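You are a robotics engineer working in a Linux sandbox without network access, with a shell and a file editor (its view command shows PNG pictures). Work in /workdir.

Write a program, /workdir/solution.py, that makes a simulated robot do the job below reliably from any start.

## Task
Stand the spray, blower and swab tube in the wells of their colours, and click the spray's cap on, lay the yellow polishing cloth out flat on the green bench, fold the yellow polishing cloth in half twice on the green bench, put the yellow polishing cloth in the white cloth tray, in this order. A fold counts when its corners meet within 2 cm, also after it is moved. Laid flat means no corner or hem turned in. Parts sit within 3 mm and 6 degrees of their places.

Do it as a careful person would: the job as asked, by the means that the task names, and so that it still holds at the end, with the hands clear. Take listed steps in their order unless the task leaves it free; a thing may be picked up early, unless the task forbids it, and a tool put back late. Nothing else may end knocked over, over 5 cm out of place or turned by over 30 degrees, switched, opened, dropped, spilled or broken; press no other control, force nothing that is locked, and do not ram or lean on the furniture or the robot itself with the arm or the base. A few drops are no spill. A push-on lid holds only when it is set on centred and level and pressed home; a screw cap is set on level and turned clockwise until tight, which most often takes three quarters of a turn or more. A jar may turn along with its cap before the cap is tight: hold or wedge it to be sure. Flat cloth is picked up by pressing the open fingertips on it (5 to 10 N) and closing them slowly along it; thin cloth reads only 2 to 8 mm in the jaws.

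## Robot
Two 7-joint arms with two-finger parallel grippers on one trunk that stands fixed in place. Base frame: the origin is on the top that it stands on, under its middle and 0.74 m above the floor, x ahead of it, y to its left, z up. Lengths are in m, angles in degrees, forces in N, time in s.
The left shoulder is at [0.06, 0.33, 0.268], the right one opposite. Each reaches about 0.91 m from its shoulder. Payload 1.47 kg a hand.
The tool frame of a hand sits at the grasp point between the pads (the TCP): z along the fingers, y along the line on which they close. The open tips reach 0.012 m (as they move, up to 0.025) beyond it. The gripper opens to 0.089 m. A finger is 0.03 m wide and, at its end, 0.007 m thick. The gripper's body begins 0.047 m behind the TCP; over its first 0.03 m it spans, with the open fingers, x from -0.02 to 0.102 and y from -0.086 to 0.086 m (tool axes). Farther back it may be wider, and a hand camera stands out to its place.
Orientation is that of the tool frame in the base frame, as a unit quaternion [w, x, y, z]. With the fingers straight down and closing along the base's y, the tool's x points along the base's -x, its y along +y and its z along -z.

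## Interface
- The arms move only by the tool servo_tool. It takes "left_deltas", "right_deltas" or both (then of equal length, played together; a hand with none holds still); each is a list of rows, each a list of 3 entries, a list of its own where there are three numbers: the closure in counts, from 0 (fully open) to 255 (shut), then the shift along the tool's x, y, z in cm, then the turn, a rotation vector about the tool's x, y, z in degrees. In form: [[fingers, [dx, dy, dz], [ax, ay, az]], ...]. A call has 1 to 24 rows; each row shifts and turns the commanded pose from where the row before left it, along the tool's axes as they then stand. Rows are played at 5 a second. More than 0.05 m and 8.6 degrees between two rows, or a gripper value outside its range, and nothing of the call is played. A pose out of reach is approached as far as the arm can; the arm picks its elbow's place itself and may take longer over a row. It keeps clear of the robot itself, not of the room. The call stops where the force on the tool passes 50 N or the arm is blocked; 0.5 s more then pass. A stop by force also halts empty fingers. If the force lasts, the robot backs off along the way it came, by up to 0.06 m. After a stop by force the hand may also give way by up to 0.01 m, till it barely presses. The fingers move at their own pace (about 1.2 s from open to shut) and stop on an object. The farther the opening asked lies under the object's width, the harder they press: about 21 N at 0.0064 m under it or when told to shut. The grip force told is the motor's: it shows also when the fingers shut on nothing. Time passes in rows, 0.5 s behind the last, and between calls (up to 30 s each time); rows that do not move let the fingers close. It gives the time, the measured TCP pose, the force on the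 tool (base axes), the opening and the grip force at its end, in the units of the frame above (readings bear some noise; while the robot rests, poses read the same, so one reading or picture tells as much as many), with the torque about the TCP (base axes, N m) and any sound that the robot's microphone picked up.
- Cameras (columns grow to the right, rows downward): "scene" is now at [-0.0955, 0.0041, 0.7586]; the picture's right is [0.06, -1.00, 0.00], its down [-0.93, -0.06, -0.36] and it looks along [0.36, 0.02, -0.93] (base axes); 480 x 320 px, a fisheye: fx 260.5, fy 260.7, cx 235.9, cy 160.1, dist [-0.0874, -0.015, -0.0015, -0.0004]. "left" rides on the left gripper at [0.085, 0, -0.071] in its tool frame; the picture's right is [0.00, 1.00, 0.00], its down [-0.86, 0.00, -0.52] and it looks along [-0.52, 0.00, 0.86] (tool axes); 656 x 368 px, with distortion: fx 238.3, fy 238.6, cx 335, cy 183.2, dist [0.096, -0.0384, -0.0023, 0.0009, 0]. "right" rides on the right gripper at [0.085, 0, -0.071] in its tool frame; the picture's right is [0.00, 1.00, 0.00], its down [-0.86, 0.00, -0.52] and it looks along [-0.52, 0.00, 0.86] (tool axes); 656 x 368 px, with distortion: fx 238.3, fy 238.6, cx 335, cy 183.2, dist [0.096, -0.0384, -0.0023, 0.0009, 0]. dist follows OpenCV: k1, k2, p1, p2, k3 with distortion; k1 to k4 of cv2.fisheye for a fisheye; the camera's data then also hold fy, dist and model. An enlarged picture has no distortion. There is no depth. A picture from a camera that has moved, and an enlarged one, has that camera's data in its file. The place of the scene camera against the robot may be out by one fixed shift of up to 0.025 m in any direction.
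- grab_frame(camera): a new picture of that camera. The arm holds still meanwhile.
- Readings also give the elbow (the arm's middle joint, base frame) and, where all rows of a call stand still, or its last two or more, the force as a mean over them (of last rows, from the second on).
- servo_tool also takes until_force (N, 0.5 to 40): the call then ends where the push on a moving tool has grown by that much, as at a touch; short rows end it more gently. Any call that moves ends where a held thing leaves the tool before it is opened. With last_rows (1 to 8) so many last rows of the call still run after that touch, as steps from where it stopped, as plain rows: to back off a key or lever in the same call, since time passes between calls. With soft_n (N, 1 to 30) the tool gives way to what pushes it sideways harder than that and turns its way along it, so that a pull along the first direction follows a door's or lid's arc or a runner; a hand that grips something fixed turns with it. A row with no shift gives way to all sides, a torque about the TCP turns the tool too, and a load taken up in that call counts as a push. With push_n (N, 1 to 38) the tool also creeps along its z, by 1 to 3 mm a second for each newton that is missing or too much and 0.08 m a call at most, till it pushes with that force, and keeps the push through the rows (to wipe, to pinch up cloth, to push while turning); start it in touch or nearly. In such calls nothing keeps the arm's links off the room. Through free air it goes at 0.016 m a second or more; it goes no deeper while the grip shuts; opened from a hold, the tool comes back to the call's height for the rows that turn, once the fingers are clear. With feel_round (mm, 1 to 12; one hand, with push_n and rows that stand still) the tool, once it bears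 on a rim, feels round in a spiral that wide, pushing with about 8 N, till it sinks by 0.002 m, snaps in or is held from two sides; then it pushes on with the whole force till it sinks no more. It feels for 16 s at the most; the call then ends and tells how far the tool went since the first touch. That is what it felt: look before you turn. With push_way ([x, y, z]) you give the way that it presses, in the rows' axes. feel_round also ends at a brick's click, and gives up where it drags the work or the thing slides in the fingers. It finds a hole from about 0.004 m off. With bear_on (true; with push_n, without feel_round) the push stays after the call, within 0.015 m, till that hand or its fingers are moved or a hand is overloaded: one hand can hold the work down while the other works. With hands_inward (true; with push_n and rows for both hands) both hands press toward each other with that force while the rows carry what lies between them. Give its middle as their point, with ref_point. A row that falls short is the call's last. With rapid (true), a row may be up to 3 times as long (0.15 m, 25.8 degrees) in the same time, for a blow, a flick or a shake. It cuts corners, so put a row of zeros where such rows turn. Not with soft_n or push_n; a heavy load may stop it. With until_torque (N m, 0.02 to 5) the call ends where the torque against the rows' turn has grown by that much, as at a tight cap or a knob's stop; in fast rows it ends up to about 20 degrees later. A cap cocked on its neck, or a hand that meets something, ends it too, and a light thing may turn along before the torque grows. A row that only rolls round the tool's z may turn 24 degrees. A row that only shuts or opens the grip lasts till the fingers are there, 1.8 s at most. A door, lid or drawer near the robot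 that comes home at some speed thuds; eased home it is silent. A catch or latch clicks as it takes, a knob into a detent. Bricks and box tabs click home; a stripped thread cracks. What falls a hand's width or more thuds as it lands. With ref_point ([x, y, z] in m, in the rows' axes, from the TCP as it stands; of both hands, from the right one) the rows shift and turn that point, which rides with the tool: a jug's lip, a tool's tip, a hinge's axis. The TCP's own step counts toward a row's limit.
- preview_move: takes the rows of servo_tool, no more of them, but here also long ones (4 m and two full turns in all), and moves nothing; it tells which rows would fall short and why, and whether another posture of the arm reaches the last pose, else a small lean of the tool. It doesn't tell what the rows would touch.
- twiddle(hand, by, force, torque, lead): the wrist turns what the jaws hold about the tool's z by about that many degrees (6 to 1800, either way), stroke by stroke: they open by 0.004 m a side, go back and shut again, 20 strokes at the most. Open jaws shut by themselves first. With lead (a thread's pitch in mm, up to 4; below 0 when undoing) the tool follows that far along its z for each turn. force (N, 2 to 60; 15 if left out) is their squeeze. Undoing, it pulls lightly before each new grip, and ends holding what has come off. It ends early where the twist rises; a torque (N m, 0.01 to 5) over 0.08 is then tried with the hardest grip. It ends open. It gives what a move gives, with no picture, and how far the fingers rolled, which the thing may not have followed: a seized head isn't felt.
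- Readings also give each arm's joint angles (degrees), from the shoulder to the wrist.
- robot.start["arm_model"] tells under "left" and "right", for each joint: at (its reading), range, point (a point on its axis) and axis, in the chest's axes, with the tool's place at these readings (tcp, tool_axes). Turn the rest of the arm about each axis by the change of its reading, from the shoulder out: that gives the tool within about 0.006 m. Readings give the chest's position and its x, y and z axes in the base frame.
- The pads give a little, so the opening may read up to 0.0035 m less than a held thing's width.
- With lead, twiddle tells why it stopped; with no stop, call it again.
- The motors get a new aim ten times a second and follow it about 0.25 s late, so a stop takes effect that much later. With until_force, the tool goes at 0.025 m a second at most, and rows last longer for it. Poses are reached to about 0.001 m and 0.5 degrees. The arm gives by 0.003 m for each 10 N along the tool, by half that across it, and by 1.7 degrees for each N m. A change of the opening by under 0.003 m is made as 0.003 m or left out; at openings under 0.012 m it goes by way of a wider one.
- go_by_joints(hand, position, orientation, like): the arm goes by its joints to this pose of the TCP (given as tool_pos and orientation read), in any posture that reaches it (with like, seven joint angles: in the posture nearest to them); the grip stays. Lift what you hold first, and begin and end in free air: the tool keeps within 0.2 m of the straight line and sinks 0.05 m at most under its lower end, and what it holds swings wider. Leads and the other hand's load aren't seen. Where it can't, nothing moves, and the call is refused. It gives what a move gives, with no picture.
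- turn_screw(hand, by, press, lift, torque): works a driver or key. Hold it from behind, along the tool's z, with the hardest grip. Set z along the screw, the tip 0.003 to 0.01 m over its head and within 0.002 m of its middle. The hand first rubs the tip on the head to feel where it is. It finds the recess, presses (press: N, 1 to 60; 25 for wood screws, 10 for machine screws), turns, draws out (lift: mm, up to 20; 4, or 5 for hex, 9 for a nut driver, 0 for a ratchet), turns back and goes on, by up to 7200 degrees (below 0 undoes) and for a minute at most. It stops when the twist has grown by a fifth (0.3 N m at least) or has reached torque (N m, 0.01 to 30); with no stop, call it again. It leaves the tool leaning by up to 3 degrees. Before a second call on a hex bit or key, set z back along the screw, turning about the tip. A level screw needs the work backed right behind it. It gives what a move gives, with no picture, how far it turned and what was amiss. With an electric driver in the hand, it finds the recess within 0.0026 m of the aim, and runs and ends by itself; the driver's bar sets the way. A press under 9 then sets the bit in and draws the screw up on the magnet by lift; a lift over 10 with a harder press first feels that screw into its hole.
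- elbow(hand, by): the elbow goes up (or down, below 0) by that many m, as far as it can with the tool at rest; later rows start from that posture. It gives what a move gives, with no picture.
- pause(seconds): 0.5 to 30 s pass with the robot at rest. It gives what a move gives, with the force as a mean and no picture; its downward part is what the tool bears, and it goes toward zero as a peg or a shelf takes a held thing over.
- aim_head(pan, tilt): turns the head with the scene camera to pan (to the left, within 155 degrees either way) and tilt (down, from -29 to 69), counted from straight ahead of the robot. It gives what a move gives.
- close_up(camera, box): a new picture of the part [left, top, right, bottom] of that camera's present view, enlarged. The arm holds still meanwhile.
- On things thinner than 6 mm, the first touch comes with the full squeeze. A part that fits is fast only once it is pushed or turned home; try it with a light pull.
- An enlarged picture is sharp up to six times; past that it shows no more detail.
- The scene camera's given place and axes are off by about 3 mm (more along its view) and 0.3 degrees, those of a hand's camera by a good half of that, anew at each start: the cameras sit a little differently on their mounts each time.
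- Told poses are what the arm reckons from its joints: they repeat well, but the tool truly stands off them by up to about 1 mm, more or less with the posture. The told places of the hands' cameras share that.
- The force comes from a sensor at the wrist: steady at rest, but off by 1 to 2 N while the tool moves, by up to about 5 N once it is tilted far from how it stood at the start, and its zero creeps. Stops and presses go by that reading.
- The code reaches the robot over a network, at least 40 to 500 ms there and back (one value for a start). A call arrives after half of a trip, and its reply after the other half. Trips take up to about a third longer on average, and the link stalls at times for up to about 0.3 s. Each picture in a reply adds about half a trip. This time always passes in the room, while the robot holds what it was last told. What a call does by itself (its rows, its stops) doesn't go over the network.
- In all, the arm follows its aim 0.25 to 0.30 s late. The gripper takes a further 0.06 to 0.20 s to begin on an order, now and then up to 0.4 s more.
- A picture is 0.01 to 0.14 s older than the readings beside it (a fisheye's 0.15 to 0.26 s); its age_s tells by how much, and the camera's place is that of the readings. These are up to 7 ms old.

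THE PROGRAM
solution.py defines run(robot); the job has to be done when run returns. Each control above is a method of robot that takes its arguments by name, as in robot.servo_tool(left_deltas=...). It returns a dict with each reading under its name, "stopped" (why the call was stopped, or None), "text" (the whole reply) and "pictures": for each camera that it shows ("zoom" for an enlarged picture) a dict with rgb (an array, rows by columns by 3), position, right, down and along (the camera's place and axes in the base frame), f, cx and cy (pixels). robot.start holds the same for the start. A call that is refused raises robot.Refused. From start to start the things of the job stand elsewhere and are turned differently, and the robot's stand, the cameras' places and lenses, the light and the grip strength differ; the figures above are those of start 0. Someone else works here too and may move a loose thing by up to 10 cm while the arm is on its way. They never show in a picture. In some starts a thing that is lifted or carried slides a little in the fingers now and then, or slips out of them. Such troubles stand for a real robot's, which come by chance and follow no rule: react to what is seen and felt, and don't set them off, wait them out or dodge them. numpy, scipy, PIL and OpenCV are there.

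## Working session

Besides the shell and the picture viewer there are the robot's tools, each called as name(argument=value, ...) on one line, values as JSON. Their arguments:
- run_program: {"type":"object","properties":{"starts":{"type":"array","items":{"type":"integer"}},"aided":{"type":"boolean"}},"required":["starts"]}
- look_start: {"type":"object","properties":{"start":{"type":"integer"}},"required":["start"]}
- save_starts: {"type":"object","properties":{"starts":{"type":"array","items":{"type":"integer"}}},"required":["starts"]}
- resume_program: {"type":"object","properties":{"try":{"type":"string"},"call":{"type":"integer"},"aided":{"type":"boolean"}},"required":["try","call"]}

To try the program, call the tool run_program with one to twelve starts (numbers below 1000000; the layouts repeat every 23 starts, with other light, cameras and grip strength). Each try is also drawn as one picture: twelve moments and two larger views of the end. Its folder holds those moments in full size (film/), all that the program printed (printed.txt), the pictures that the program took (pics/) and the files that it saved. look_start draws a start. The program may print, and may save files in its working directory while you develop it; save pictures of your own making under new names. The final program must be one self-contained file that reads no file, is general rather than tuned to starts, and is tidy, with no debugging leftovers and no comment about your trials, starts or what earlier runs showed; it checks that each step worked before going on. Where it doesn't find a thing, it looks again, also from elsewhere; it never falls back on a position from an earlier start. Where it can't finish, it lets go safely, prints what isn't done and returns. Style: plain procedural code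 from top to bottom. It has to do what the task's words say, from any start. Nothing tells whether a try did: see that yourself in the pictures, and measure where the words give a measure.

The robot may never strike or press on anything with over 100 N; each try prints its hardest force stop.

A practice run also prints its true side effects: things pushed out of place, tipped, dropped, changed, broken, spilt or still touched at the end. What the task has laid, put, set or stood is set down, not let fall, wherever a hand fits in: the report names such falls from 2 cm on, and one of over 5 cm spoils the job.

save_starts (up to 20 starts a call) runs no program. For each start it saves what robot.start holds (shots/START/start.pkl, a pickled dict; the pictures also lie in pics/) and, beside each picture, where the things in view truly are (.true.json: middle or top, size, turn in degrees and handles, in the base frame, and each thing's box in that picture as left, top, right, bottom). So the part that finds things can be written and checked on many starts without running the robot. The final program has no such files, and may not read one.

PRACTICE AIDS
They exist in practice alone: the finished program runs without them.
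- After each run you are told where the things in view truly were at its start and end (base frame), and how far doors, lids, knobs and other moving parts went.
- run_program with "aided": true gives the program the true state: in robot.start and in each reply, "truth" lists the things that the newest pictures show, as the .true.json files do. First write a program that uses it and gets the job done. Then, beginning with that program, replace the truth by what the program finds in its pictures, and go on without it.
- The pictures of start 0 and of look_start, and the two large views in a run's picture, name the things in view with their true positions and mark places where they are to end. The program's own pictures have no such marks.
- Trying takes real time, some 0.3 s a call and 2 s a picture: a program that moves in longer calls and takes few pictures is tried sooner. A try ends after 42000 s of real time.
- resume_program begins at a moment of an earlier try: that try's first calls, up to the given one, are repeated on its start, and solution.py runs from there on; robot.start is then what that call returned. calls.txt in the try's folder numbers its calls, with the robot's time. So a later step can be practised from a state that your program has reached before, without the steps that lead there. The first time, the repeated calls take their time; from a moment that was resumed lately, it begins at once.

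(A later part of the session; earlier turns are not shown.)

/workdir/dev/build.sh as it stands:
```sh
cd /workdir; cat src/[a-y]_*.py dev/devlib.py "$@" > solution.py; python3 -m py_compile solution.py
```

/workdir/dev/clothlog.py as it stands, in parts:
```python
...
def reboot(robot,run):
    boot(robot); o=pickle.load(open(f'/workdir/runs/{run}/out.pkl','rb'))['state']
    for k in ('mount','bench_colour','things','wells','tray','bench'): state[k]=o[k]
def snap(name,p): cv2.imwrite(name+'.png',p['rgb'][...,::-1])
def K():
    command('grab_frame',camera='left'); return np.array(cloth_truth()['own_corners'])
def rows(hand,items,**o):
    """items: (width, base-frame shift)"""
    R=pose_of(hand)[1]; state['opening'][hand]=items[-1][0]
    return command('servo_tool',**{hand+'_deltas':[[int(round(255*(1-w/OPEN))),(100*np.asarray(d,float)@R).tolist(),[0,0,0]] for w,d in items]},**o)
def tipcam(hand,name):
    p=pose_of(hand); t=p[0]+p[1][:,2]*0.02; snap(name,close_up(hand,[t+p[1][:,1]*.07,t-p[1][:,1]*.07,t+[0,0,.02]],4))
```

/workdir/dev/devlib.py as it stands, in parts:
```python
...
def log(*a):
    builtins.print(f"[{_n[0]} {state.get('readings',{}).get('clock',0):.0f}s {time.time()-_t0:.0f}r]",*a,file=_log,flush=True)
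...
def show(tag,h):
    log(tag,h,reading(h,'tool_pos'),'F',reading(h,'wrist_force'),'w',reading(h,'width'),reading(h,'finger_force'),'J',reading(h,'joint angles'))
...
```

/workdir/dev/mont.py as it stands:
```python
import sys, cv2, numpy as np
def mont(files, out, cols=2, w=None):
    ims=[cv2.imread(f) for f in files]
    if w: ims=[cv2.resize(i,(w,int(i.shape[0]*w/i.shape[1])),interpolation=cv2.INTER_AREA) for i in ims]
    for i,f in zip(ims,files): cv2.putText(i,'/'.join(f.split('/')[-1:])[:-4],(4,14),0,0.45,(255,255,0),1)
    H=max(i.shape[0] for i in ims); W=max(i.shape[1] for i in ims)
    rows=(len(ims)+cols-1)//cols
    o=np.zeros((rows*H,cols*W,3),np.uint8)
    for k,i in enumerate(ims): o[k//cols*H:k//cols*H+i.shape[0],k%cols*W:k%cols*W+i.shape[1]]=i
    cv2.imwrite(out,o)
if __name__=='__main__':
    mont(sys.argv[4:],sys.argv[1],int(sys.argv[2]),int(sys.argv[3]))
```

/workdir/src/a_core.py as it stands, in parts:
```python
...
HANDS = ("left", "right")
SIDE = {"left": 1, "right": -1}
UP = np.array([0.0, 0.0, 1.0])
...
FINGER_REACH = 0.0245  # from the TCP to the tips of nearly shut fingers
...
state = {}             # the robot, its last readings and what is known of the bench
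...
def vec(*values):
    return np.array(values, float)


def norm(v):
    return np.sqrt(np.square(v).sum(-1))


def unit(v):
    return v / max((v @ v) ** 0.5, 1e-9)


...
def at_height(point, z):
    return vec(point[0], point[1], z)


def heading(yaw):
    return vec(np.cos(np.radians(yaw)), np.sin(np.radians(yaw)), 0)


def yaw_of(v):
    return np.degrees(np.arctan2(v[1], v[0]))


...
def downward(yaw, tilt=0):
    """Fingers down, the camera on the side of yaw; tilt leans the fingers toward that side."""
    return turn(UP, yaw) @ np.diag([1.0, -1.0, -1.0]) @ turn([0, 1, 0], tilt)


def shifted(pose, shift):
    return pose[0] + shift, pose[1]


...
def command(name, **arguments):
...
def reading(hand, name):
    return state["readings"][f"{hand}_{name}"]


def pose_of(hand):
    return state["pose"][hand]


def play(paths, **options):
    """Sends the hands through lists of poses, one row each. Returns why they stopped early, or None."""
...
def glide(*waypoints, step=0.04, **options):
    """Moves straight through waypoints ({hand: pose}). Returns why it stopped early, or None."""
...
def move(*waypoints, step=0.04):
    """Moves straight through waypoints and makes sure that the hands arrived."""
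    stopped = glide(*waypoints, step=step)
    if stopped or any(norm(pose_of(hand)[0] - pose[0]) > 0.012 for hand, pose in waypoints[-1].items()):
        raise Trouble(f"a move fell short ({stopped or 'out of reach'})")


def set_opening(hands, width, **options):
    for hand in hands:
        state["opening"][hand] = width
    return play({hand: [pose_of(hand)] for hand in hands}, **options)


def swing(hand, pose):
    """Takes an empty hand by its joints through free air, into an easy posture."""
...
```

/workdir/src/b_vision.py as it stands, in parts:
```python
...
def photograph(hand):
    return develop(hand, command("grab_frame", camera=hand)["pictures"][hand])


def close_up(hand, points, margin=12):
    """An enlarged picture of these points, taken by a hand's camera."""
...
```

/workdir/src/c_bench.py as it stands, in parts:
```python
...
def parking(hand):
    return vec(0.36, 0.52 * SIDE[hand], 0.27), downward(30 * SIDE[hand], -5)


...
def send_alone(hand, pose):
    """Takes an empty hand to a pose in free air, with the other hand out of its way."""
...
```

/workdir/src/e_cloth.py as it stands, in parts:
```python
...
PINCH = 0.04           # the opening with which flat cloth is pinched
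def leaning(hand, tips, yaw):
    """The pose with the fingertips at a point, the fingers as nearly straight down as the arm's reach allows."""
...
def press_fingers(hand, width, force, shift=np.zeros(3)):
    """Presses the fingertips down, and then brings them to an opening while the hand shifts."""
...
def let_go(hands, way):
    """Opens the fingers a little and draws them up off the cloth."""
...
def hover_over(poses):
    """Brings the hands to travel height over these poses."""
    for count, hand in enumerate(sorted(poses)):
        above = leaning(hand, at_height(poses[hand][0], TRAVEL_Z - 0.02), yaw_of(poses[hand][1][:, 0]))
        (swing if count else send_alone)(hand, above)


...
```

```bash
cd /workdir; cat runs/029_start17/log.txt; cd runs/029_start17; python3 ../../dev/mont.py /tmp/m.png 4 400 a_left.png b_left.png c_left.png d_left.png a_right.png b_right.png c_right.png d_right.png e_left.png e_right.png
```

```text
[0 78s 386r] held left [0.571, 0.3473, 0.0337] F [-0.1, -1.4, 2.1] w 0.0029 23.6 J [-0.4, 24.9, -1.7, 119.1, 1.9, 35.9, -93.3]
[1 78s 388r] held right [0.5698, -0.0181, 0.0333] F [-0.3, 2.2, 0.6] w 0.0021 24.1 J [25.7, 38.5, 6.7, 96.3, -5.6, 45.4, -55.3]
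[3 80s 401r] clock: 79.7
left_tool_pos: [0.5705, 0.3469, 0.0327]
left_orientation: [0.002, 0.708, -0.706, 0.003]
left_wrist_force: [0.0, -1.1, 0.4]
left_mean force: [0.14, -1.29, 0.73]
left_torque: [-0.08, -0.02, 0.02]
left_width: 0.0207
left_finger_force: 0.1
left_joint angles: [-0.4, 24.9, -1.7, 119.2, 1.9, 35.8, -93.3]
left_elbow: [0.231, 0.3329, 0.512]
right_tool_pos: [0.5695, -0.018, 0.0335]
right_orientation: [-0.002, 0.706, 0.708, 0.002]
right_wrist_force: [-0.1, 1.5, 0.5]
right_mean force: [-0.17, 1.72, 0.5]
right_torque: [0.01, -0.02, -0.03]
right_width: 0.0199
right_finger_force: 0.2
right_joint angles: [25.7, 38.5, 6.7, 96.4, -5.5, 45.3, -55.3]
right_elbow: [0.258, -0.2281, 0.4651]
left joints allow a turn about the tool's z of: [120.0, -310.0]
right joints allow a turn about the tool's z of: [260.0, -150.0]
chest position: [-0.0, -0.0002, 0.268]
chest axes: [[1.0, 0.0, 0.0], [0.0, 1.0, 0.0], [0.0, 0.0, 1.0]]
head pan, tilt: [-22.8, 68.8]
[3 80s 401r] opened left [0.5705, 0.3469, 0.0327] F [0.0, -1.1, 0.4] w 0.0207 0.1 J [-0.4, 24.9, -1.7, 119.2, 1.9, 35.8, -93.3]
[4 80s 402r] opened right [0.5695, -0.018, 0.0335] F [-0.1, 1.5, 0.5] w 0.0199 0.2 J [25.7, 38.5, 6.7, 96.4, -5.5, 45.3, -55.3]
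[6 81s 413r] up left [0.5799, 0.3466, 0.0682] F [-0.1, -1.2, -0.3] w 0.0207 0.0 J [-0.4, 22.0, -1.6, 116.4, 1.6, 41.4, -92.9]
[7 81s 415r] up right [0.5791, -0.018, 0.0682] F [0.2, 1.5, 0.3] w 0.0199 0.1 J [25.1, 36.5, 7.1, 93.3, -5.2, 50.4, -56.0]
[9 83s 423r] up2 left [0.5806, 0.3467, 0.1187] F [0.3, -1.4, -0.2] w 0.0207 0.0 J [-0.6, 17.0, -1.5, 114.3, 1.2, 48.5, -92.7]
[10 83s 424r] up2 right [0.5792, -0.0176, 0.1179] F [0.4, 1.3, 0.0] w 0.0199 0.0 J [24.7, 32.4, 7.8, 91.1, -4.7, 56.6, -56.3]
[12 83s 427r] [[ 0.415  0.213  0.001]
 [ 0.582  0.409  0.047]
 [ 0.434  0.14   0.001]
 [ 0.589 -0.038  0.112]]
[13 85s 434r] wide left [0.5806, 0.3466, 0.1182] F [0.3, -1.1, -0.2] w 0.0597 0.0 J [-0.6, 17.0, -1.5, 114.3, 1.2, 48.5, -92.6]
[14 85s 435r] wide right [0.5793, -0.0175, 0.1182] F [0.3, 1.3, 0.2] w 0.06 0.0 J [24.7, 32.4, 7.8, 91.1, -4.6, 56.6, -56.3]
[16 85s 437r] [[ 0.415  0.213  0.001]
 [ 0.563  0.409  0.052]
 [ 0.434  0.14   0.001]
 [ 0.564 -0.066  0.095]]
```

View /tmp/m.png

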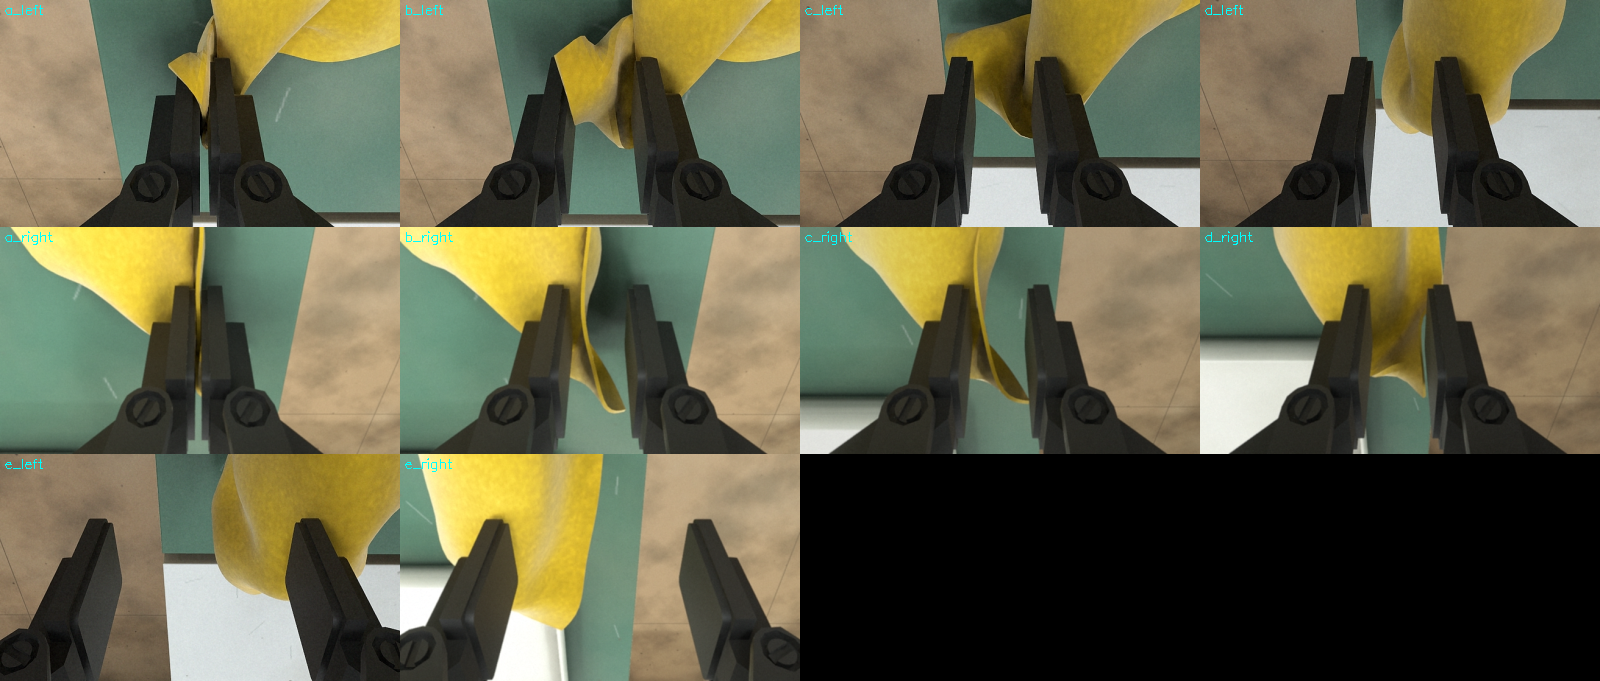

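```bash
cd /workdir
cat > dev/e17.py <<'EOF'
def run(robot):
    reboot(robot,'028_start17')
    for h in HANDS: state["opening"][h] = min(reading(h, "width") + 0.018, PINCH)
    r=play({h: [pose_of(h)] for h in HANDS})
    glide({h: shifted(pose_of(h), 0.01 * heading(0) + 0.06 * UP) for h in HANDS}, step=0.01)
    log(K())
    for k in range(3):
        glide({h: shifted(pose_of(h), -SIDE[h]*0.008 * heading(90)) for h in HANDS}, step=0.01)
        for h in HANDS: show('in',h); tipcam(h,f'{"abc"[k]}_'+h)
        log(K())
EOF
sh dev/build.sh dev/clothlog.py dev/e17.py
```

```text
(no output)
```

resume_program(try="028_start17", call=37, aided=true)

```text
start 17: the program ran to its end; ended at 85 s after 15 calls; force stops 0; side effects: polishing cloth is still touched; picture: runs/030_start17/film.png
truly, at the start (base frame, m): cleaner spray middle [0.101, -0.21, 0.055], turned 106.0 degrees; dust blower middle [0.357, -0.373, 0.063], turned 86.0 degrees; swab tube middle [0.201, -0.371, 0.045], turned -9.0 degrees; spray cap middle [0.261, -0.353, 0.015], turned 5.0 degrees; yellow polishing cloth middle [0.283, 0.134, 0.019], its own corners [[0.352, 0.101, 0.001], [0.394, 0.172, 0.011], [0.196, 0.188, 0.002], [0.257, 0.045, 0.001]], 24% lying open; green bench top [0.21, 0.0, 0.0], turned 90.0 degrees; white cloth tray top [0.43, -0.22, 0.004], turned 90.0 degrees; white cloth tray middle [0.43, -0.22, 0.013], turned 90.0 degrees
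truly, at the end (base frame, m): cleaner spray middle [0.101, -0.21, 0.055], turned 106.0 degrees; dust blower middle [0.357, -0.373, 0.063], turned 86.0 degrees; swab tube middle [0.201, -0.371, 0.045], turned -9.0 degrees; yellow polishing cloth middle [0.547, 0.183, 0.008], its own corners [[0.39, 0.21, 0.001], [0.603, 0.372, 0.028], [0.412, 0.135, 0.001], [0.623, -0.018, -0.043]], 49% lying open; green bench top [0.21, 0.0, 0.0], turned 90.0 degrees; white cloth tray top [0.43, -0.22, 0.004], turned 90.0 degrees; white cloth tray middle [0.43, -0.22, 0.013], turned 90.0 degrees; red test lead middle [0.258, 0.61, 0.003]
```

```bash
cd /workdir; d=$(ls -d runs/* | tail -1); cat $d/log.txt; cd $d; python3 ../../dev/mont.py /tmp/m.png 3 400 a_left.png b_left.png c_left.png a_right.png b_right.png c_right.png
```

```text
[3 81s 36r] [[ 0.391  0.211  0.001]
 [ 0.614  0.364  0.035]
 [ 0.412  0.137  0.001]
 [ 0.589 -0.037  0.087]]
[4 82s 40r] in left [0.5805, 0.3389, 0.0935] F [0.1, -0.2, 0.2] w 0.0207 0.1 J [0.2, 19.4, -1.3, 115.5, 1.2, 45.0, -91.8]
[5 82s 41r] in right [0.5791, -0.0103, 0.0931] F [0.1, 0.5, 0.3] w 0.0199 0.0 J [25.5, 35.1, 7.5, 91.1, -5.1, 54.0, -55.4]
[7 82s 43r] [[ 0.391  0.211  0.001]
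 [ 0.616  0.357  0.033]
 [ 0.412  0.137  0.001]
 [ 0.588 -0.029  0.088]]
[8 84s 47r] in left [0.5798, 0.331, 0.0936] F [0.0, 0.1, 0.2] w 0.0207 0.2 J [0.8, 19.2, -1.1, 115.7, 1.0, 44.9, -90.8]
[9 84s 48r] in right [0.5791, -0.0024, 0.0933] F [-0.1, 0.0, 0.5] w 0.0199 0.1 J [26.2, 35.9, 7.6, 89.7, -5.3, 54.6, -54.8]
[11 84s 50r] [[ 0.39   0.21   0.001]
 [ 0.601  0.377  0.025]
 [ 0.412  0.135  0.001]
 [ 0.623 -0.018 -0.043]]
[12 85s 54r] in left [0.5802, 0.3232, 0.0934] F [0.0, -0.2, 0.0] w 0.0207 0.0 J [1.4, 19.3, -0.8, 115.6, 0.9, 44.9, -89.9]
[13 85s 55r] in right [0.5793, 0.0057, 0.0934] F [0.3, 0.1, -0.1] w 0.0199 0.2 J [26.8, 36.7, 7.7, 88.4, -5.4, 55.1, -54.1]
[15 85s 57r] [[ 0.39   0.21   0.001]
 [ 0.603  0.372  0.028]
 [ 0.412  0.135  0.001]
 [ 0.623 -0.018 -0.043]]
```

View /tmp/m.png

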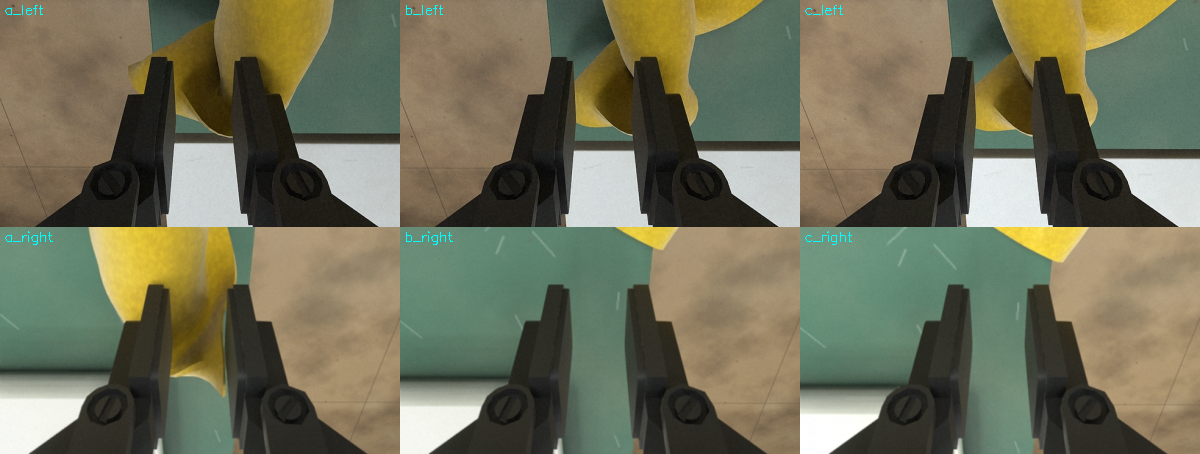

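```bash
cd /workdir
for s in 1 6 9 12 18 19 21; do echo == $s; head -1 runs/028_start$s/log.txt; sed -n '/FLAT/,$p' runs/028_start$s/log.txt | grep -v STOP | cut -c1-200; grep -B2 FLAT runs/028_start$s/log.txt | head -1 | cut -c1-200; done
```

```text
== 1
[8 12s 13r] B
[61 143s 352r] FLAT
[61 143s 353r] TROUBLE there is no room to take the cloth
[61 143s 352r] cloth open 0.96 top 0.015 [[0.305, 0.003, 0.001], [0.589, -0.002, 0.003], [0.592, 0.368, 0.001], [0.308, 0.374, 0.008]] sides [0.284 0.37  0.284 0.371]
== 6
[8 16s 17r] A
[61 156s 377r] FLAT
[66 174s 418r] pinched right 0.0029 0.0265
[67 177s 434r] pinched left 0.0023 0.0297
[76 200s 501r] cloth open 0.51 top 0.014 [[0.396, -0.044, 0.001], [0.39, -0.038, 0.003], [0.392, 0.336, 0.009], [0.395, 0.329, 0.008]] sides [0.009 0.374 0.008 0.373]
[76 200s 501r] fold 1 [0.3826 0.1483 0.3758 0.149 ] 0.007444763713767904
[80 214s 533r] pinched left 0.0029 0.0265
[84 225s 572r] pinched again left 0.0043
[93 247s 658r] cloth open 0.28 top 0.032 [[0.5, 0.121, 0.001], [0.472, 0.128, 0.002], [0.471, 0.135, 0.003], [0.5, 0.119, 0.015]] sides [0.029 0.007 0.035 0.014]
[93 247s 658r] fold 2 [0.153  0.2021 0.1524 0.2052] 0.016194704363883945
[93 247s 658r] stow clear True
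[98 264s 704r] pinched right 0.0032 0.0284
[102 276s 755r] pinched again right 0.0035
[109 294s 823r] cloth open 0.27 top 0.046 [[0.521, -0.025, 0.001], [0.498, 0.001, 0.001], [0.511, -0.154, 0.005], [0.53, -0.181, 0.015]] sides [0.035 0.156 0.034 0.157]
[61 156s 376r] cloth open 0.97 top 0.015 [[0.595, -0.053, 0.003], [0.304, -0.042, 0.001], [0.319, 0.332, 0.001], [0.601, 0.309, 0.001]] sides [0.291 0.374 0.283 0.362]
== 9
[8 13s 16r] A
[138 324s 845r] FLAT
[143 337s 871r] pinched right 0.0022 0.0267
[144 343s 918r] pinched left 0.003 0.0263
[153 362s 999r] cloth open 0.51 top 0.018 [[0.337, -0.04, 0.015], [0.346, -0.036, 0.014], [0.338, 0.335, 0.007], [0.356, 0.322, 0.003]] sides [0.01  0.371 0.023 0.363]
[153 362s 999r] fold 1 [0.3832 0.1484 0.3771 0.1503] 0.006693657640121522
[157 374s 1056r] pinched left 0.0048 0.0269
[166 395s 1189r] cloth open 0.27 top 0.023 [[0.439, 0.119, 0.007], [0.467, 0.084, 0.001], [0.466, 0.088, 0.014], [0.446, 0.076, 0.009]] sides [0.045 0.014 0.024 0.044]
[166 395s 1189r] fold 2 [0.2088 0.1717 0.1789 0.1563] 0.016971143289622126
[166 395s 1189r] stow clear True
[171 408s 1232r] pinched right 0.0107 0.0292
[179 425s 1309r] cloth open 0.32 top 0.046 [[0.318, 0.026, 0.002], [0.351, 0.009, 0.003], [0.463, -0.136, 0.011], [0.455, -0.158, 0.011]] sides [0.037 0.183 0.023 0.23 ]
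[138 324s 845r] cloth open 0.96 top 0.016 [[0.251, -0.05, 0.002], [0.543, -0.043, 0.001], [0.536, 0.32, 0.001], [0.275, 0.309, 0.001]] sides [0.292 0.363 0.261 0.36 ]
== 12
[8 12s 16r] B
[61 151s 392r] FLAT
[61 151s 392r] TROUBLE there is no room to take the cloth
[61 151s 392r] cloth open 0.97 top 0.015 [[0.305, -0.004, 0.001], [0.588, 0.0, 0.002], [0.588, 0.364, 0.015], [0.307, 0.372, 0.004]] sides [0.283 0.364 0.281 0.376]
== 18
[8 13s 16r] B
[107 251s 713r] FLAT
[112 263s 726r] pinched right 0.0024 0.0262
[113 269s 749r] pinched left 0.0029 0.0265
[123 291s 815r] cloth open 0.53 top 0.016 [[0.368, 0.209, 0.007], [0.354, -0.083, 0.001], [0.389, -0.108, 0.001], [0.381, 0.183, 0.013]] sides [0.292 0.043 0.291 0.03 ]
[123 291s 815r] fold 1 [0.3082 0.1965 0.3024 0.1823] 0.017495120718879393
[127 304s 882r] pinched left 0.0036 0.0271
[135 321s 980r] cloth open 0.26 top 0.027 [[0.345, 0.05, 0.001], [0.335, 0.021, 0.003], [0.359, 0.047, 0.002], [0.37, 0.038, 0.012]] sides [0.031 0.035 0.017 0.03 ]
[135 321s 980r] fold 2 [0.1888 0.1549 0.1906 0.1617] 0.006589876566098478
[135 321s 980r] stow clear True
[140 335s 1034r] pinched right 0.004 0.0341
[144 342s 1114r] pinched again right 0.0096
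[152 359s 1206r] cloth open 0.25 top 0.033 [[0.342, -0.217, 0.01], [0.334, -0.191, 0.007], [0.348, -0.183, 0.008], [0.358, -0.189, 0.021]] sides [0.027 0.016 0.017 0.034]
[107 251s 713r] cloth open 0.95 top 0.016 [[0.177, 0.197, 0.001], [0.169, -0.08, 0.001], [0.536, -0.108, 0.004], [0.546, 0.18, 0.001]] sides [0.277 0.368 0.288 0.369]
== 19
[8 11s 12r] B
[43 104s 257r] FLAT
[48 120s 291r] pinched right 0.0025 0.0269
[49 127s 320r] pinched left 0.0029 0.0263
[59 149s 380r] cloth open 0.51 top 0.016 [[0.387, -0.005, 0.001], [0.373, 0.292, 0.001], [0.37, 0.313, 0.004], [0.357, 0.021, 0.001]] sides [0.297 0.021 0.292 0.04 ]
[59 149s 380r] fold 1 [0.194  0.3042 0.1817 0.3104] 0.018429795595137435
[63 161s 425r] pinched left 0.0036 0.0269
[71 177s 488r] cloth open 0.25 top 0.033 [[0.376, 0.134, 0.001], [0.346, 0.137, 0.002], [0.33, 0.14, 0.007], [0.393, 0.087, 0.001]] sides [0.03  0.017 0.083 0.05 ]
[71 177s 489r] fold 2 [0.1626 0.1683 0.155  0.183 ] 0.006323981034635266
[71 177s 489r] stow clear True
[76 194s 537r] pinched right 0.0068 0.0287
[83 210s 589r] cloth open 0.23 top 0.04 [[0.379, -0.095, 0.007], [0.349, -0.096, 0.006], [0.332, -0.094, 0.01], [0.36, -0.097, 0.005]] sides [0.03  0.018 0.029 0.019]
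[43 104s 257r] cloth open 0.96 top 0.014 [[0.527, -0.036, 0.001], [0.546, 0.258, 0.001], [0.177, 0.286, 0.002], [0.159, 0.019, 0.001]] sides [0.295 0.37  0.268 0.372]
== 21
[8 14s 14r] A
[61 138s 365r] FLAT
[66 151s 385r] pinched right 0.0025 0.0264
[67 157s 421r] pinched left 0.0071 0.0271
[76 175s 484r] cloth open 0.45 top 0.015 [[0.402, -0.045, 0.002], [0.433, -0.042, 0.001], [0.429, 0.332, 0.001], [0.408, 0.324, 0.013]] sides [0.031 0.374 0.025 0.369]
[76 175s 484r] fold 1 [0.381  0.137  0.3756 0.1358] 0.01034314428748455
[80 184s 503r] pinched left 0.0019 0.0267
[84 190s 526r] pinched again left 0.0031
[93 211s 599r] cloth open 0.25 top 0.033 [[0.472, 0.112, 0.004], [0.5, 0.107, 0.001], [0.509, 0.117, 0.001], [0.489, 0.086, 0.019]] sides [0.029 0.013 0.041 0.034]
[93 211s 599r] fold 2 [0.1328 0.2012 0.1624 0.2077] 0.011375117637709103
[93 211s 599r] stow clear True
[98 223s 622r] pinched right 0.004 0.031
[102 229s 652r] pinched again right 0.0059
[110 246s 705r] cloth open 0.25 top 0.046 [[0.486, -0.135, 0.007], [0.51, -0.146, 0.008], [0.521, -0.139, 0.013], [0.486, -0.178, 0.022]] sides [0.026 0.014 0.053 0.046]
[61 138s 365r] cloth open 0.93 top 0.016 [[0.32, -0.074, 0.001], [0.599, -0.052, 0.001], [0.586, 0.315, 0.001], [0.303, 0.294, 0.009]] sides [0.28  0.367 0.284 0.368]
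```

```bash
cd /workdir; cat >> dev/clothlog.py <<'EOF'
def peek(hand,point,name,r=0.06):
    point=np.asarray(point,float); snap(name,close_up(hand,[point+[a*r,b*r,0] for a in(-1,1) for b in(-1,1)],2))
def over(hand,point,yaw,z=0.12):
    return leaning(hand,at_height(point,z),yaw)
def wrench(hand,tag):
    R=pose_of(hand)[1]; log(tag,hand,'z',round(pose_of(hand)[0][2],4),'F',np.round(reading(hand,'wrist_force')@R,1),'T',np.round(reading(hand,'torque')@R,3),'w',reading(hand,'width'),'tilt',np.degrees(R[2,:2]).round(2))
def press(hand,n,force,w=None):
    w=state['opening'][hand] if w is None else w
    return rows(hand,[(w,[0,0,0])]*n,push_n=force,bear_on=True)
EOF
cat > dev/e18.py <<'EOF'
def trial(hand,tag,spot,yaw,corner,opening=0.04,lift=0.1,inverse=True):
    pose=(at_height(spot,FINGER_REACH+0.003),downward(yaw))
    state['opening'][hand]=opening
    hover_over({hand:pose}); move({hand:shifted(pose,0.09*UP)}); peek(hand,corner,tag+'0')
    glide({hand:shifted(pose,0.012*UP)},step=0.03); wrench(hand,'free'); glide({hand:pose},step=0.006)
    press(hand,4,7); wrench(hand,'pressed')
    press_fingers(hand,0,7); wrench(hand,'shut'); tipcam(hand,tag+'1'); log(K().tolist())
    glide({hand:shifted(pose,0.05*UP)},step=0.02); tipcam(hand,tag+'2')
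    glide({hand:pose},step=0.01)
    if inverse: press_fingers(hand,opening,5,1e-6*UP)
    else: set_opening([hand],0.02)
    wrench(hand,'opened'); tipcam(hand,tag+'3')
    glide({hand:shifted(pose,0.09*UP)},step=0.02); peek(hand,corner,tag+'4'); log(K().tolist())
def run(robot):
    reboot(robot,'028_start1')
    k=K(); log(k.tolist())
    # bisector crease at corner 0
    b=unit(unit(k[1]-k[0])+unit(k[3]-k[0])); b[2]=0
    trial('right','a',k[0]+0.035*b,yaw_of(b),k[0])
    # crease across the near hem at corner 3
    u,v=unit(at_height(k[2]-k[3],0)),unit(at_height(k[0]-k[3],0))
    trial('left','b',k[3]+0.016*u+0.05*v,yaw_of(u),k[3])
    # middle of the near hem
    trial('left','c',(k[0]+k[3])/2+0.018*u,yaw_of(u),(k[0]+k[3])/2)
    for h,i in (('left',2),('right',1)):
        send_alone(h,over(h,k[i]-[.03,0,0],90*SIDE[h],0.2)); move({h:over(h,k[i]-[.03,0,0],90*SIDE[h],0.1)}); peek(h,k[i],'d'+h)
EOF
sh dev/build.sh dev/clothlog.py dev/e18.py
cat > dev/last.sh <<'EOF'
# usage: last.sh cols width files...   (log + montage of the newest run folder)
cd /workdir; d=$(ls -d runs/* | tail -1); echo $d; cut -c1-220 $d/log.txt; cd $d; c=$1; w=$2; shift; shift
[ -n "$c" ] && python3 ../../dev/mont.py /tmp/m.png $c $w $(eval ls $@)
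EOF
```

```text
(no output)
```

resume_program(try="028_start1", call=61, aided=true)

```text
start 1: the program ran to its end; ended at 241 s after 65 calls; force stops 0; side effects: none; picture: runs/031_start1/film.png
truly, at the start (base frame, m): cleaner spray middle [0.275, -0.362, 0.055], turned 29.0 degrees; dust blower middle [0.118, -0.224, 0.063], turned -90.0 degrees; swab tube middle [0.587, -0.326, 0.045], turned -157.0 degrees; spray cap middle [0.51, -0.358, 0.015], turned -42.0 degrees; yellow polishing cloth middle [0.262, 0.199, 0.02], its own corners [[0.325, 0.157, 0.001], [0.372, 0.218, 0.014], [0.195, 0.275, 0.001], [0.24, 0.071, 0.003]], 23% lying open; green bench top [0.21, 0.05, 0.0], turned 90.0 degrees; white cloth tray top [0.43, -0.17, 0.004], turned 90.0 degrees; white cloth tray middle [0.43, -0.17, 0.013], turned 90.0 degrees
truly, at the end (base frame, m): cleaner spray middle [0.275, -0.362, 0.055], turned 29.0 degrees; dust blower middle [0.118, -0.224, 0.063], turned -90.0 degrees; swab tube middle [0.587, -0.326, 0.045], turned -157.0 degrees; spray cap middle [0.51, -0.358, 0.015], turned -42.0 degrees; yellow polishing cloth middle [0.428, 0.187, 0.003], its own corners [[0.273, 0.037, 0.004], [0.56, 0.003, 0.001], [0.565, 0.372, 0.001], [0.279, 0.34, 0.003]], 90% lying open; green bench top [0.21, 0.05, 0.0], turned 90.0 degrees; white cloth tray top [0.43, -0.17, 0.004], turned 90.0 degrees; white cloth tray middle [0.43, -0.17, 0.013], turned 90.0 degrees; red test lead middle [0.258, 0.66, 0.003]; red plug middle [0.131, 0.634, 0.006], turned 90.0 degrees; red plug middle [0.131, 0.686, 0.006], turned 90.0 degrees
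```

```bash
cd /workdir; sh dev/last.sh 5 380 '[a-d]*.png'
```

```text
runs/031_start1
[1 144s 500r] [[0.305, 0.003, 0.001], [0.589, -0.002, 0.003], [0.592, 0.368, 0.001], [0.308, 0.374, 0.008]]
[6 153s 510r] free right z 0.0397 F [ 0.8 -0.7 -0.2] T [-0.108 -0.133 -0.   ] w 0.0403 tilt [-0.04  0.11]
[8 156s 519r] pressed right z 0.0257 F [-0.9  0.3 -8.4] T [-0.079 -0.176 -0.001] w 0.0408 tilt [0.36 0.02]
[9 162s 552r] shut right z 0.0264 F [ 0.8 -0.4 -7.1] T [-0.065 -0.162  0.01 ] w 0.0029 tilt [ 0.51 -0.04]
[11 162s 557r] [[0.304, 0.006, 0.013], [0.585, -0.007, 0.001], [0.592, 0.369, 0.001], [0.303, 0.367, 0.007]]
[15 170s 592r] opened right z 0.0257 F [ 0.8 -0.1 -4. ] T [-0.072 -0.098 -0.011] w 0.04 tilt [0.13 0.3 ]
[19 172s 600r] [[0.297, 0.011, 0.005], [0.573, -0.009, 0.001], [0.593, 0.367, 0.001], [0.301, 0.359, 0.007]]
[25 182s 610r] free left z 0.0391 F [0.1 0.2 0. ] T [ 0.01 -0.    0.  ] w 0.0397 tilt [0.23 0.11]
[27 185s 620r] pressed left z 0.0256 F [-0.9 -1.1 -5.5] T [-0.01  0.    0.02] w 0.04 tilt [-0.12 -0.34]
[28 191s 653r] shut left z 0.0266 F [ 0.1 -0.9 -3. ] T [-0.    0.    0.01] w 0.0029 tilt [ 0.46 -0.12]
[30 191s 657r] [[0.296, 0.007, 0.007], [0.573, -0.008, 0.001], [0.591, 0.368, 0.001], [0.302, 0.34, 0.001]]
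[34 199s 698r] opened left z 0.0256 F [-1.1  0.1 -6.1] T [-0.021 -0.05   0.   ] w 0.0397 tilt [ 0.11 -0.12]
[38 202s 705r] [[0.293, 0.005, 0.007], [0.579, -0.001, 0.001], [0.578, 0.375, 0.001], [0.294, 0.358, 0.003]]
[43 209s 713r] free left z 0.0402 F [-0.2 -0.2  0.1] T [-0.049  0.041  0.02 ] w 0.0397 tilt [0.   0.23]
[45 212s 722r] pressed left z 0.0257 F [-1.3  0.7 -5.2] T [ 0.02 -0.   -0.02] w 0.04 tilt [0.   0.23]
[46 215s 736r] shut left z 0.0258 F [-0.3 -0.6 -6.1] T [-0.   -0.02  0.01] w 0.0024 tilt [ 0.34 -0.23]
[48 215s 740r] [[0.284, 0.023, 0.006], [0.576, -0.001, 0.001], [0.577, 0.375, 0.001], [0.29, 0.354, 0.003]]
[52 224s 778r] opened left z 0.0255 F [ 0.1 -0.8 -4.6] T [ 0.05  -0.001  0.02 ] w 0.04 tilt [ 0.34 -0.12]
[56 226s 785r] [[0.273, 0.037, 0.004], [0.56, 0.003, 0.001], [0.565, 0.372, 0.001], [0.279, 0.34, 0.003]]
```

View /tmp/m.png

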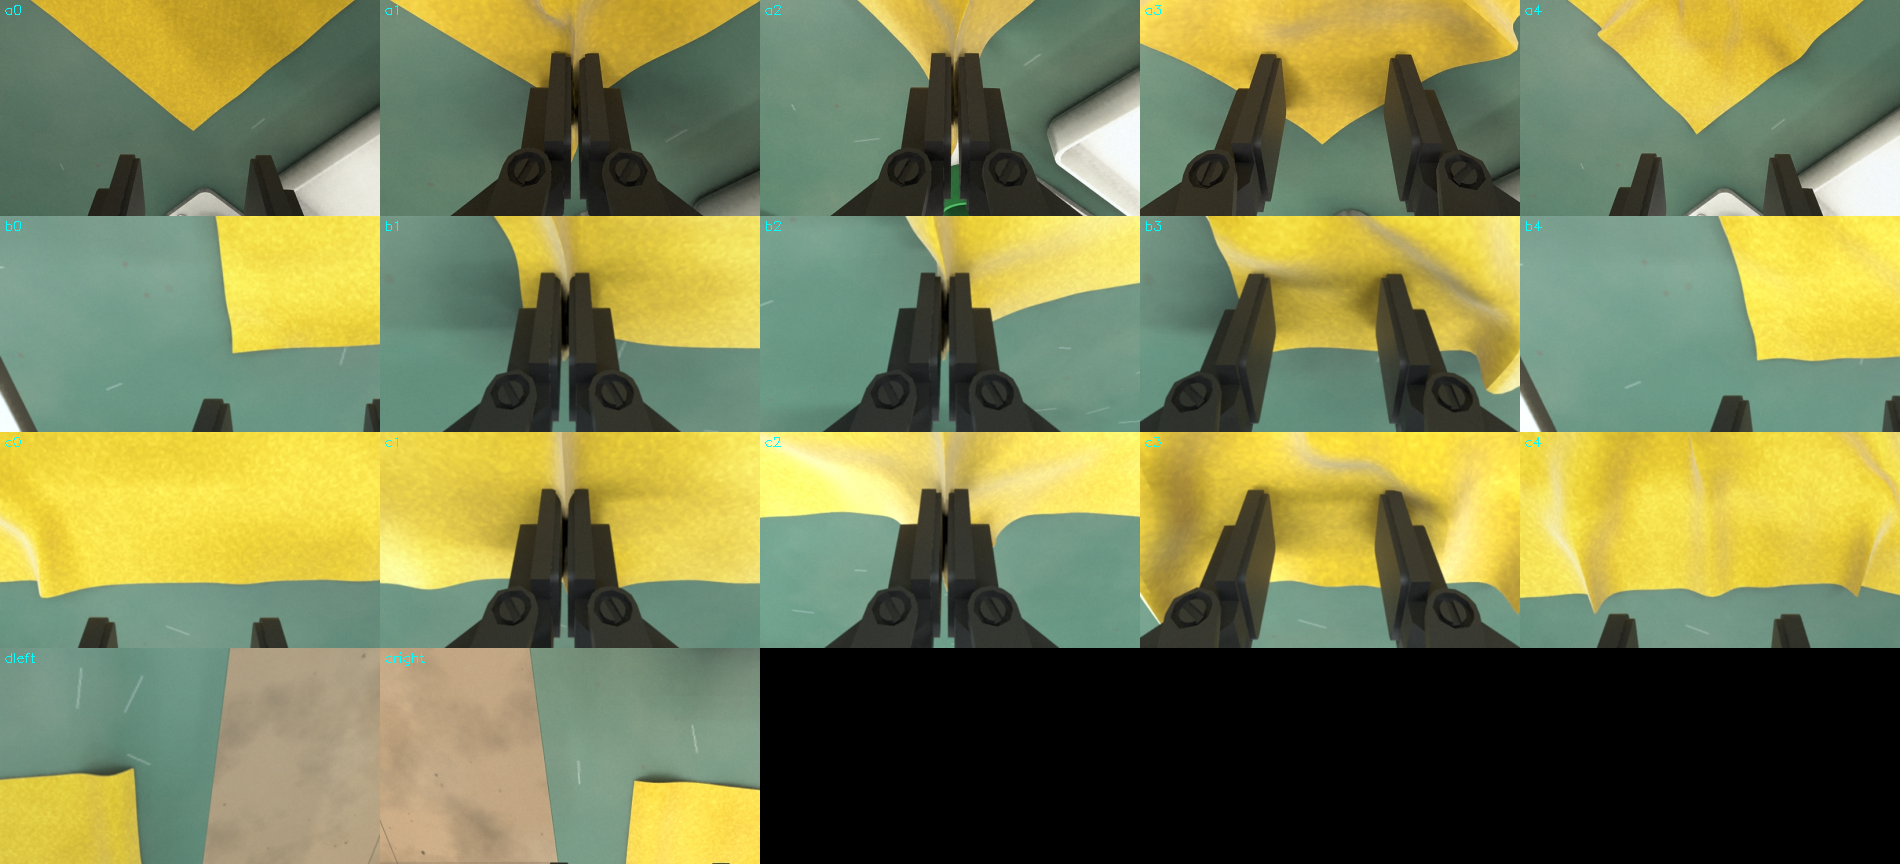

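```bash
cd /workdir
cat > dev/e18.py <<'EOF'
def trial(hand,tag,spot,yaw,opening,force,n):
    pose=(at_height(spot,FINGER_REACH+0.005),downward(yaw))
    state['opening'][hand]=opening
    move({hand:shifted(pose,0.02*UP)}); k0=K()
    glide({hand:pose},step=0.006)
    press(hand,5,force); z=pose_of(hand)[0][2]
    rows(hand,[(opening*(1-(i+1)/n),[0,0,0]) for i in range(n)],push_n=force); k1=K()
    log(tag,'z',round(z,4),round(pose_of(hand)[0][2],4),'w',reading(hand,'width'),'gather',((k1-k0)[:,1]*1000).round()); tipcam(hand,tag+'1')
    press_fingers(hand,opening,force,1e-6*UP); glide({hand:shifted(pose,0.02*UP)},step=0.02); log('   left',((K()-k0)[:,1]*1000).round()); tipcam(hand,tag+'2')
def run(robot):
    reboot(robot,'028_start6')
    k=K(); log(k.tolist()); c=k.mean(0)+[0.072,0,0]
    hover_over({'left':(c,downward(0))})
    trial('left','a',c,0,0.044,2,12)
    trial('left','b',c,0,0.044,6,12)
    trial('left','c',c,0,0.044,3,1)
    trial('left','d',c+[0.035,0,0],0,0.044,4,1)
    trial('left','e',c+[0.06,0,0],0,0.044,6,1)
EOF
sh dev/build.sh dev/clothlog.py dev/e18.py
```

```text
(no output)
```

resume_program(try="028_start6", call=76, aided=true)

```text
start 6: the program ran to its end; ended at 293 s after 57 calls; force stops 0; side effects: none; picture: runs/032_start6/film.png
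truly, at the start (base frame, m): dust blower middle [0.415, -0.375, 0.063], turned 36.0 degrees; swab tube middle [0.543, -0.376, 0.045], turned 139.0 degrees; spray cap middle [0.154, -0.214, 0.015], turned -44.0 degrees; yellow polishing cloth middle [0.298, 0.138, 0.019], its own corners [[0.346, 0.118, 0.001], [0.392, 0.181, 0.006], [0.191, 0.151, 0.003], [0.254, 0.013, 0.001]], 25% lying open; green bench top [0.21, 0.0, 0.0], turned 90.0 degrees; white cloth tray top [0.43, -0.22, 0.004], turned 90.0 degrees; white cloth tray middle [0.43, -0.22, 0.013], turned 90.0 degrees
truly, at the end (base frame, m): cleaner spray middle [0.263, -0.387, 0.055], turned 149.0 degrees; dust blower middle [0.415, -0.375, 0.063], turned 36.0 degrees; swab tube middle [0.543, -0.376, 0.045], turned 139.0 degrees; spray cap middle [0.154, -0.214, 0.015], turned -44.0 degrees; yellow polishing cloth middle [0.484, 0.14, 0.004], its own corners [[0.441, -0.049, 0.002], [0.432, -0.035, 0.005], [0.416, 0.313, 0.007], [0.428, 0.322, 0.008]], 47% lying open; green bench top [0.21, 0.0, 0.0], turned 90.0 degrees; white cloth tray top [0.43, -0.22, 0.004], turned 90.0 degrees; white cloth tray middle [0.43, -0.22, 0.013], turned 90.0 degrees
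```

```bash
cd /workdir; sh dev/last.sh 5 380 '[a-e]1.png [a-e]2.png'
```

```text
runs/032_start6
[1 200s 702r] [[0.396, -0.044, 0.001], [0.39, -0.038, 0.003], [0.392, 0.336, 0.009], [0.395, 0.329, 0.008]]
[8 215s 751r] a z 0.0264 0.0264 w 0.002 gather [  5.  13. -16.  -7.]
[12 222s 793r]    left [  1.   9. -12.  -3.]
[19 232s 845r] b z 0.0254 0.0265 w 0.002 gather [ 3.  5. -9. -5.]
[23 238s 886r]    left [ 1.  2. -3.  0.]
[30 248s 934r] c z 0.0254 0.0265 w 0.002 gather [ 2.  3. -7. -3.]
[34 254s 977r]    left [ 1.  1. -3.  2.]
[41 266s 1061r] d z 0.0252 0.0265 w 0.0032 gather [-1. -2. -5. -6.]
[45 273s 1115r]    left [-6. -7. -4. -4.]
[52 285s 1193r] e z 0.0256 0.0267 w 0.0035 gather [ 6.  5. -2. -3.]
[56 292s 1246r]    left [-2. -2. -1. -2.]
```

View /tmp/m.png

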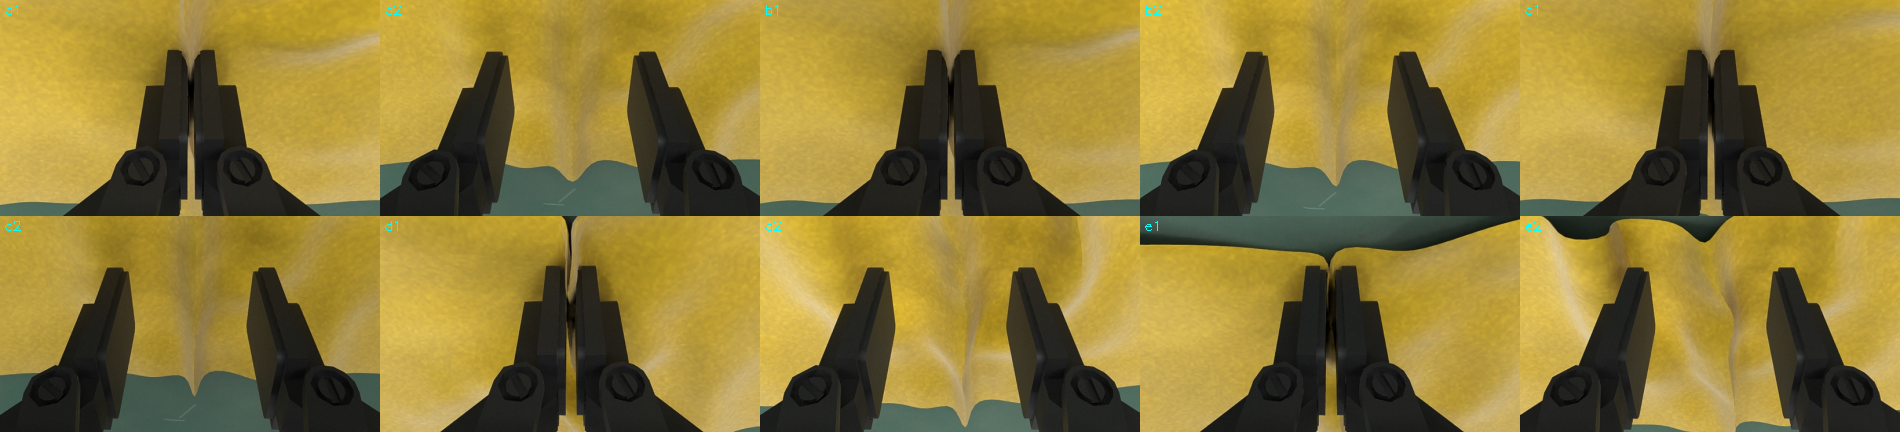

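```bash
cd /workdir
cat >> dev/clothlog.py <<'EOF'
def sceneshot(name,pts,r=0.03):
    s=command('grab_frame',camera='scene')['pictures']['scene']
    A=np.array([s['right'],s['down'],s['along']]); q=(np.asarray(pts,float)-s['position'])@A.T
    px=cv2.fisheye.distortPoints((q[:,:2]/q[:,2:])[None],np.array([[s['f'],0,s['cx']],[0,s['fy'],s['cy']],[0,0,1]]),np.array(s['dist'],float))[0]
    m=(px.min(0)+px.max(0))/2; h=max(np.ptp(px[:,0])/3,np.ptp(px[:,1])/2)/2+6; m=np.clip(m,[3*h,2*h],[480-3*h,320-2*h])
    snap(name,command('close_up',camera='scene',box=[int(v) for v in (m[0]-3*h,m[1]-2*h,m[0]+3*h,m[1]+2*h)])['pictures']['zoom'])
def gaps(tag):
    k=K(); log(tag,k.tolist(),'gaps',(norm(k-np.roll(k,-1,0))*1000).round(),(norm(k[:2]-k[2:])*1000).round()); return k
EOF
cat > dev/e18.py <<'EOF'
OFF=0.04; W=0.04
def run(robot):
    reboot(robot,'028_start6')
    k=K(); c=at_height(k.mean(0)+[0.072,0,0],0); hand='left'; drop=0.187
    look=(vec(0.30,-0.12,0.22),downward(60,25))
    spot=c+[OFF,0,0]; pose=(at_height(spot,FINGER_REACH+0.005),downward(0))
    state['opening'][hand]=W
    hover_over({hand:pose}); move({hand:shifted(pose,0.02*UP)}); glide({hand:pose},step=0.006)
    press_fingers(hand,0,6); log('w',reading(hand,'width')); gaps('pinched'); tipcam(hand,'a')
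    swing('right',(vec(0.42,-0.22,0.16),downward(90,40)))
    move({hand:shifted(pose,0.08*UP)},step=0.02); snap('b',photograph('right'))
    move({hand:shifted(pose,0.2*UP+[0,0.1,0])},step=0.02); gaps('hung'); snap('c',photograph('right')); sceneshot('d',[c+[0,.1,.22],c+[0,.1,0],c+[.1,0,0]])
    hang=drop-0.022; end=spot+[0,-0.13,0]
    P=lambda b,z:{hand:(end+[0,b,z+FINGER_REACH],pose[1])}
    glide(P(hang+.1,hang+.022),P(hang+.08,hang+.005),P(hang-.02,hang-.04),step=0.025); snap('e',photograph('right')); gaps('swept')
    glide(P(.045,.035),P(0,.008),step=0.025); snap('f',photograph('right'))
    let_go([hand],heading(-90)); k=gaps('fold 2'); move({hand:over(hand,k.mean(0)+[0,-.08,0],0,0.2)}); peek(hand,k.mean(0)+[0.06,-.09,0],'g',0.12); snap('h',photograph('right'))
EOF
sh dev/build.sh dev/clothlog.py dev/e18.py
```

```text
(no output)
```

resume_program(try="028_start6", call=76, aided=true)

```text
start 6: the program ran to its end; ended at 238 s after 27 calls; force stops 0; side effects: none; picture: runs/033_start6/film.png
truly, at the start (base frame, m): dust blower middle [0.415, -0.375, 0.063], turned 36.0 degrees; swab tube middle [0.543, -0.376, 0.045], turned 139.0 degrees; spray cap middle [0.154, -0.214, 0.015], turned -44.0 degrees; yellow polishing cloth middle [0.298, 0.138, 0.019], its own corners [[0.346, 0.118, 0.001], [0.392, 0.181, 0.006], [0.191, 0.151, 0.003], [0.254, 0.013, 0.001]], 25% lying open; green bench top [0.21, 0.0, 0.0], turned 90.0 degrees; white cloth tray top [0.43, -0.22, 0.004], turned 90.0 degrees; white cloth tray middle [0.43, -0.22, 0.013], turned 90.0 degrees
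truly, at the end (base frame, m): cleaner spray middle [0.263, -0.387, 0.055], turned 149.0 degrees; dust blower middle [0.415, -0.375, 0.063], turned 36.0 degrees; swab tube middle [0.543, -0.376, 0.045], turned 139.0 degrees; spray cap middle [0.154, -0.214, 0.015], turned -44.0 degrees; yellow polishing cloth middle [0.484, 0.1, 0.005], its own corners [[0.444, 0.203, 0.001], [0.448, 0.177, 0.001], [0.431, 0.209, 0.001], [0.446, 0.205, 0.001]], 26% lying open; green bench top [0.21, 0.0, 0.0], turned 90.0 degrees; white cloth tray top [0.43, -0.22, 0.004], turned 90.0 degrees; white cloth tray middle [0.43, -0.22, 0.013], turned 90.0 degrees
```

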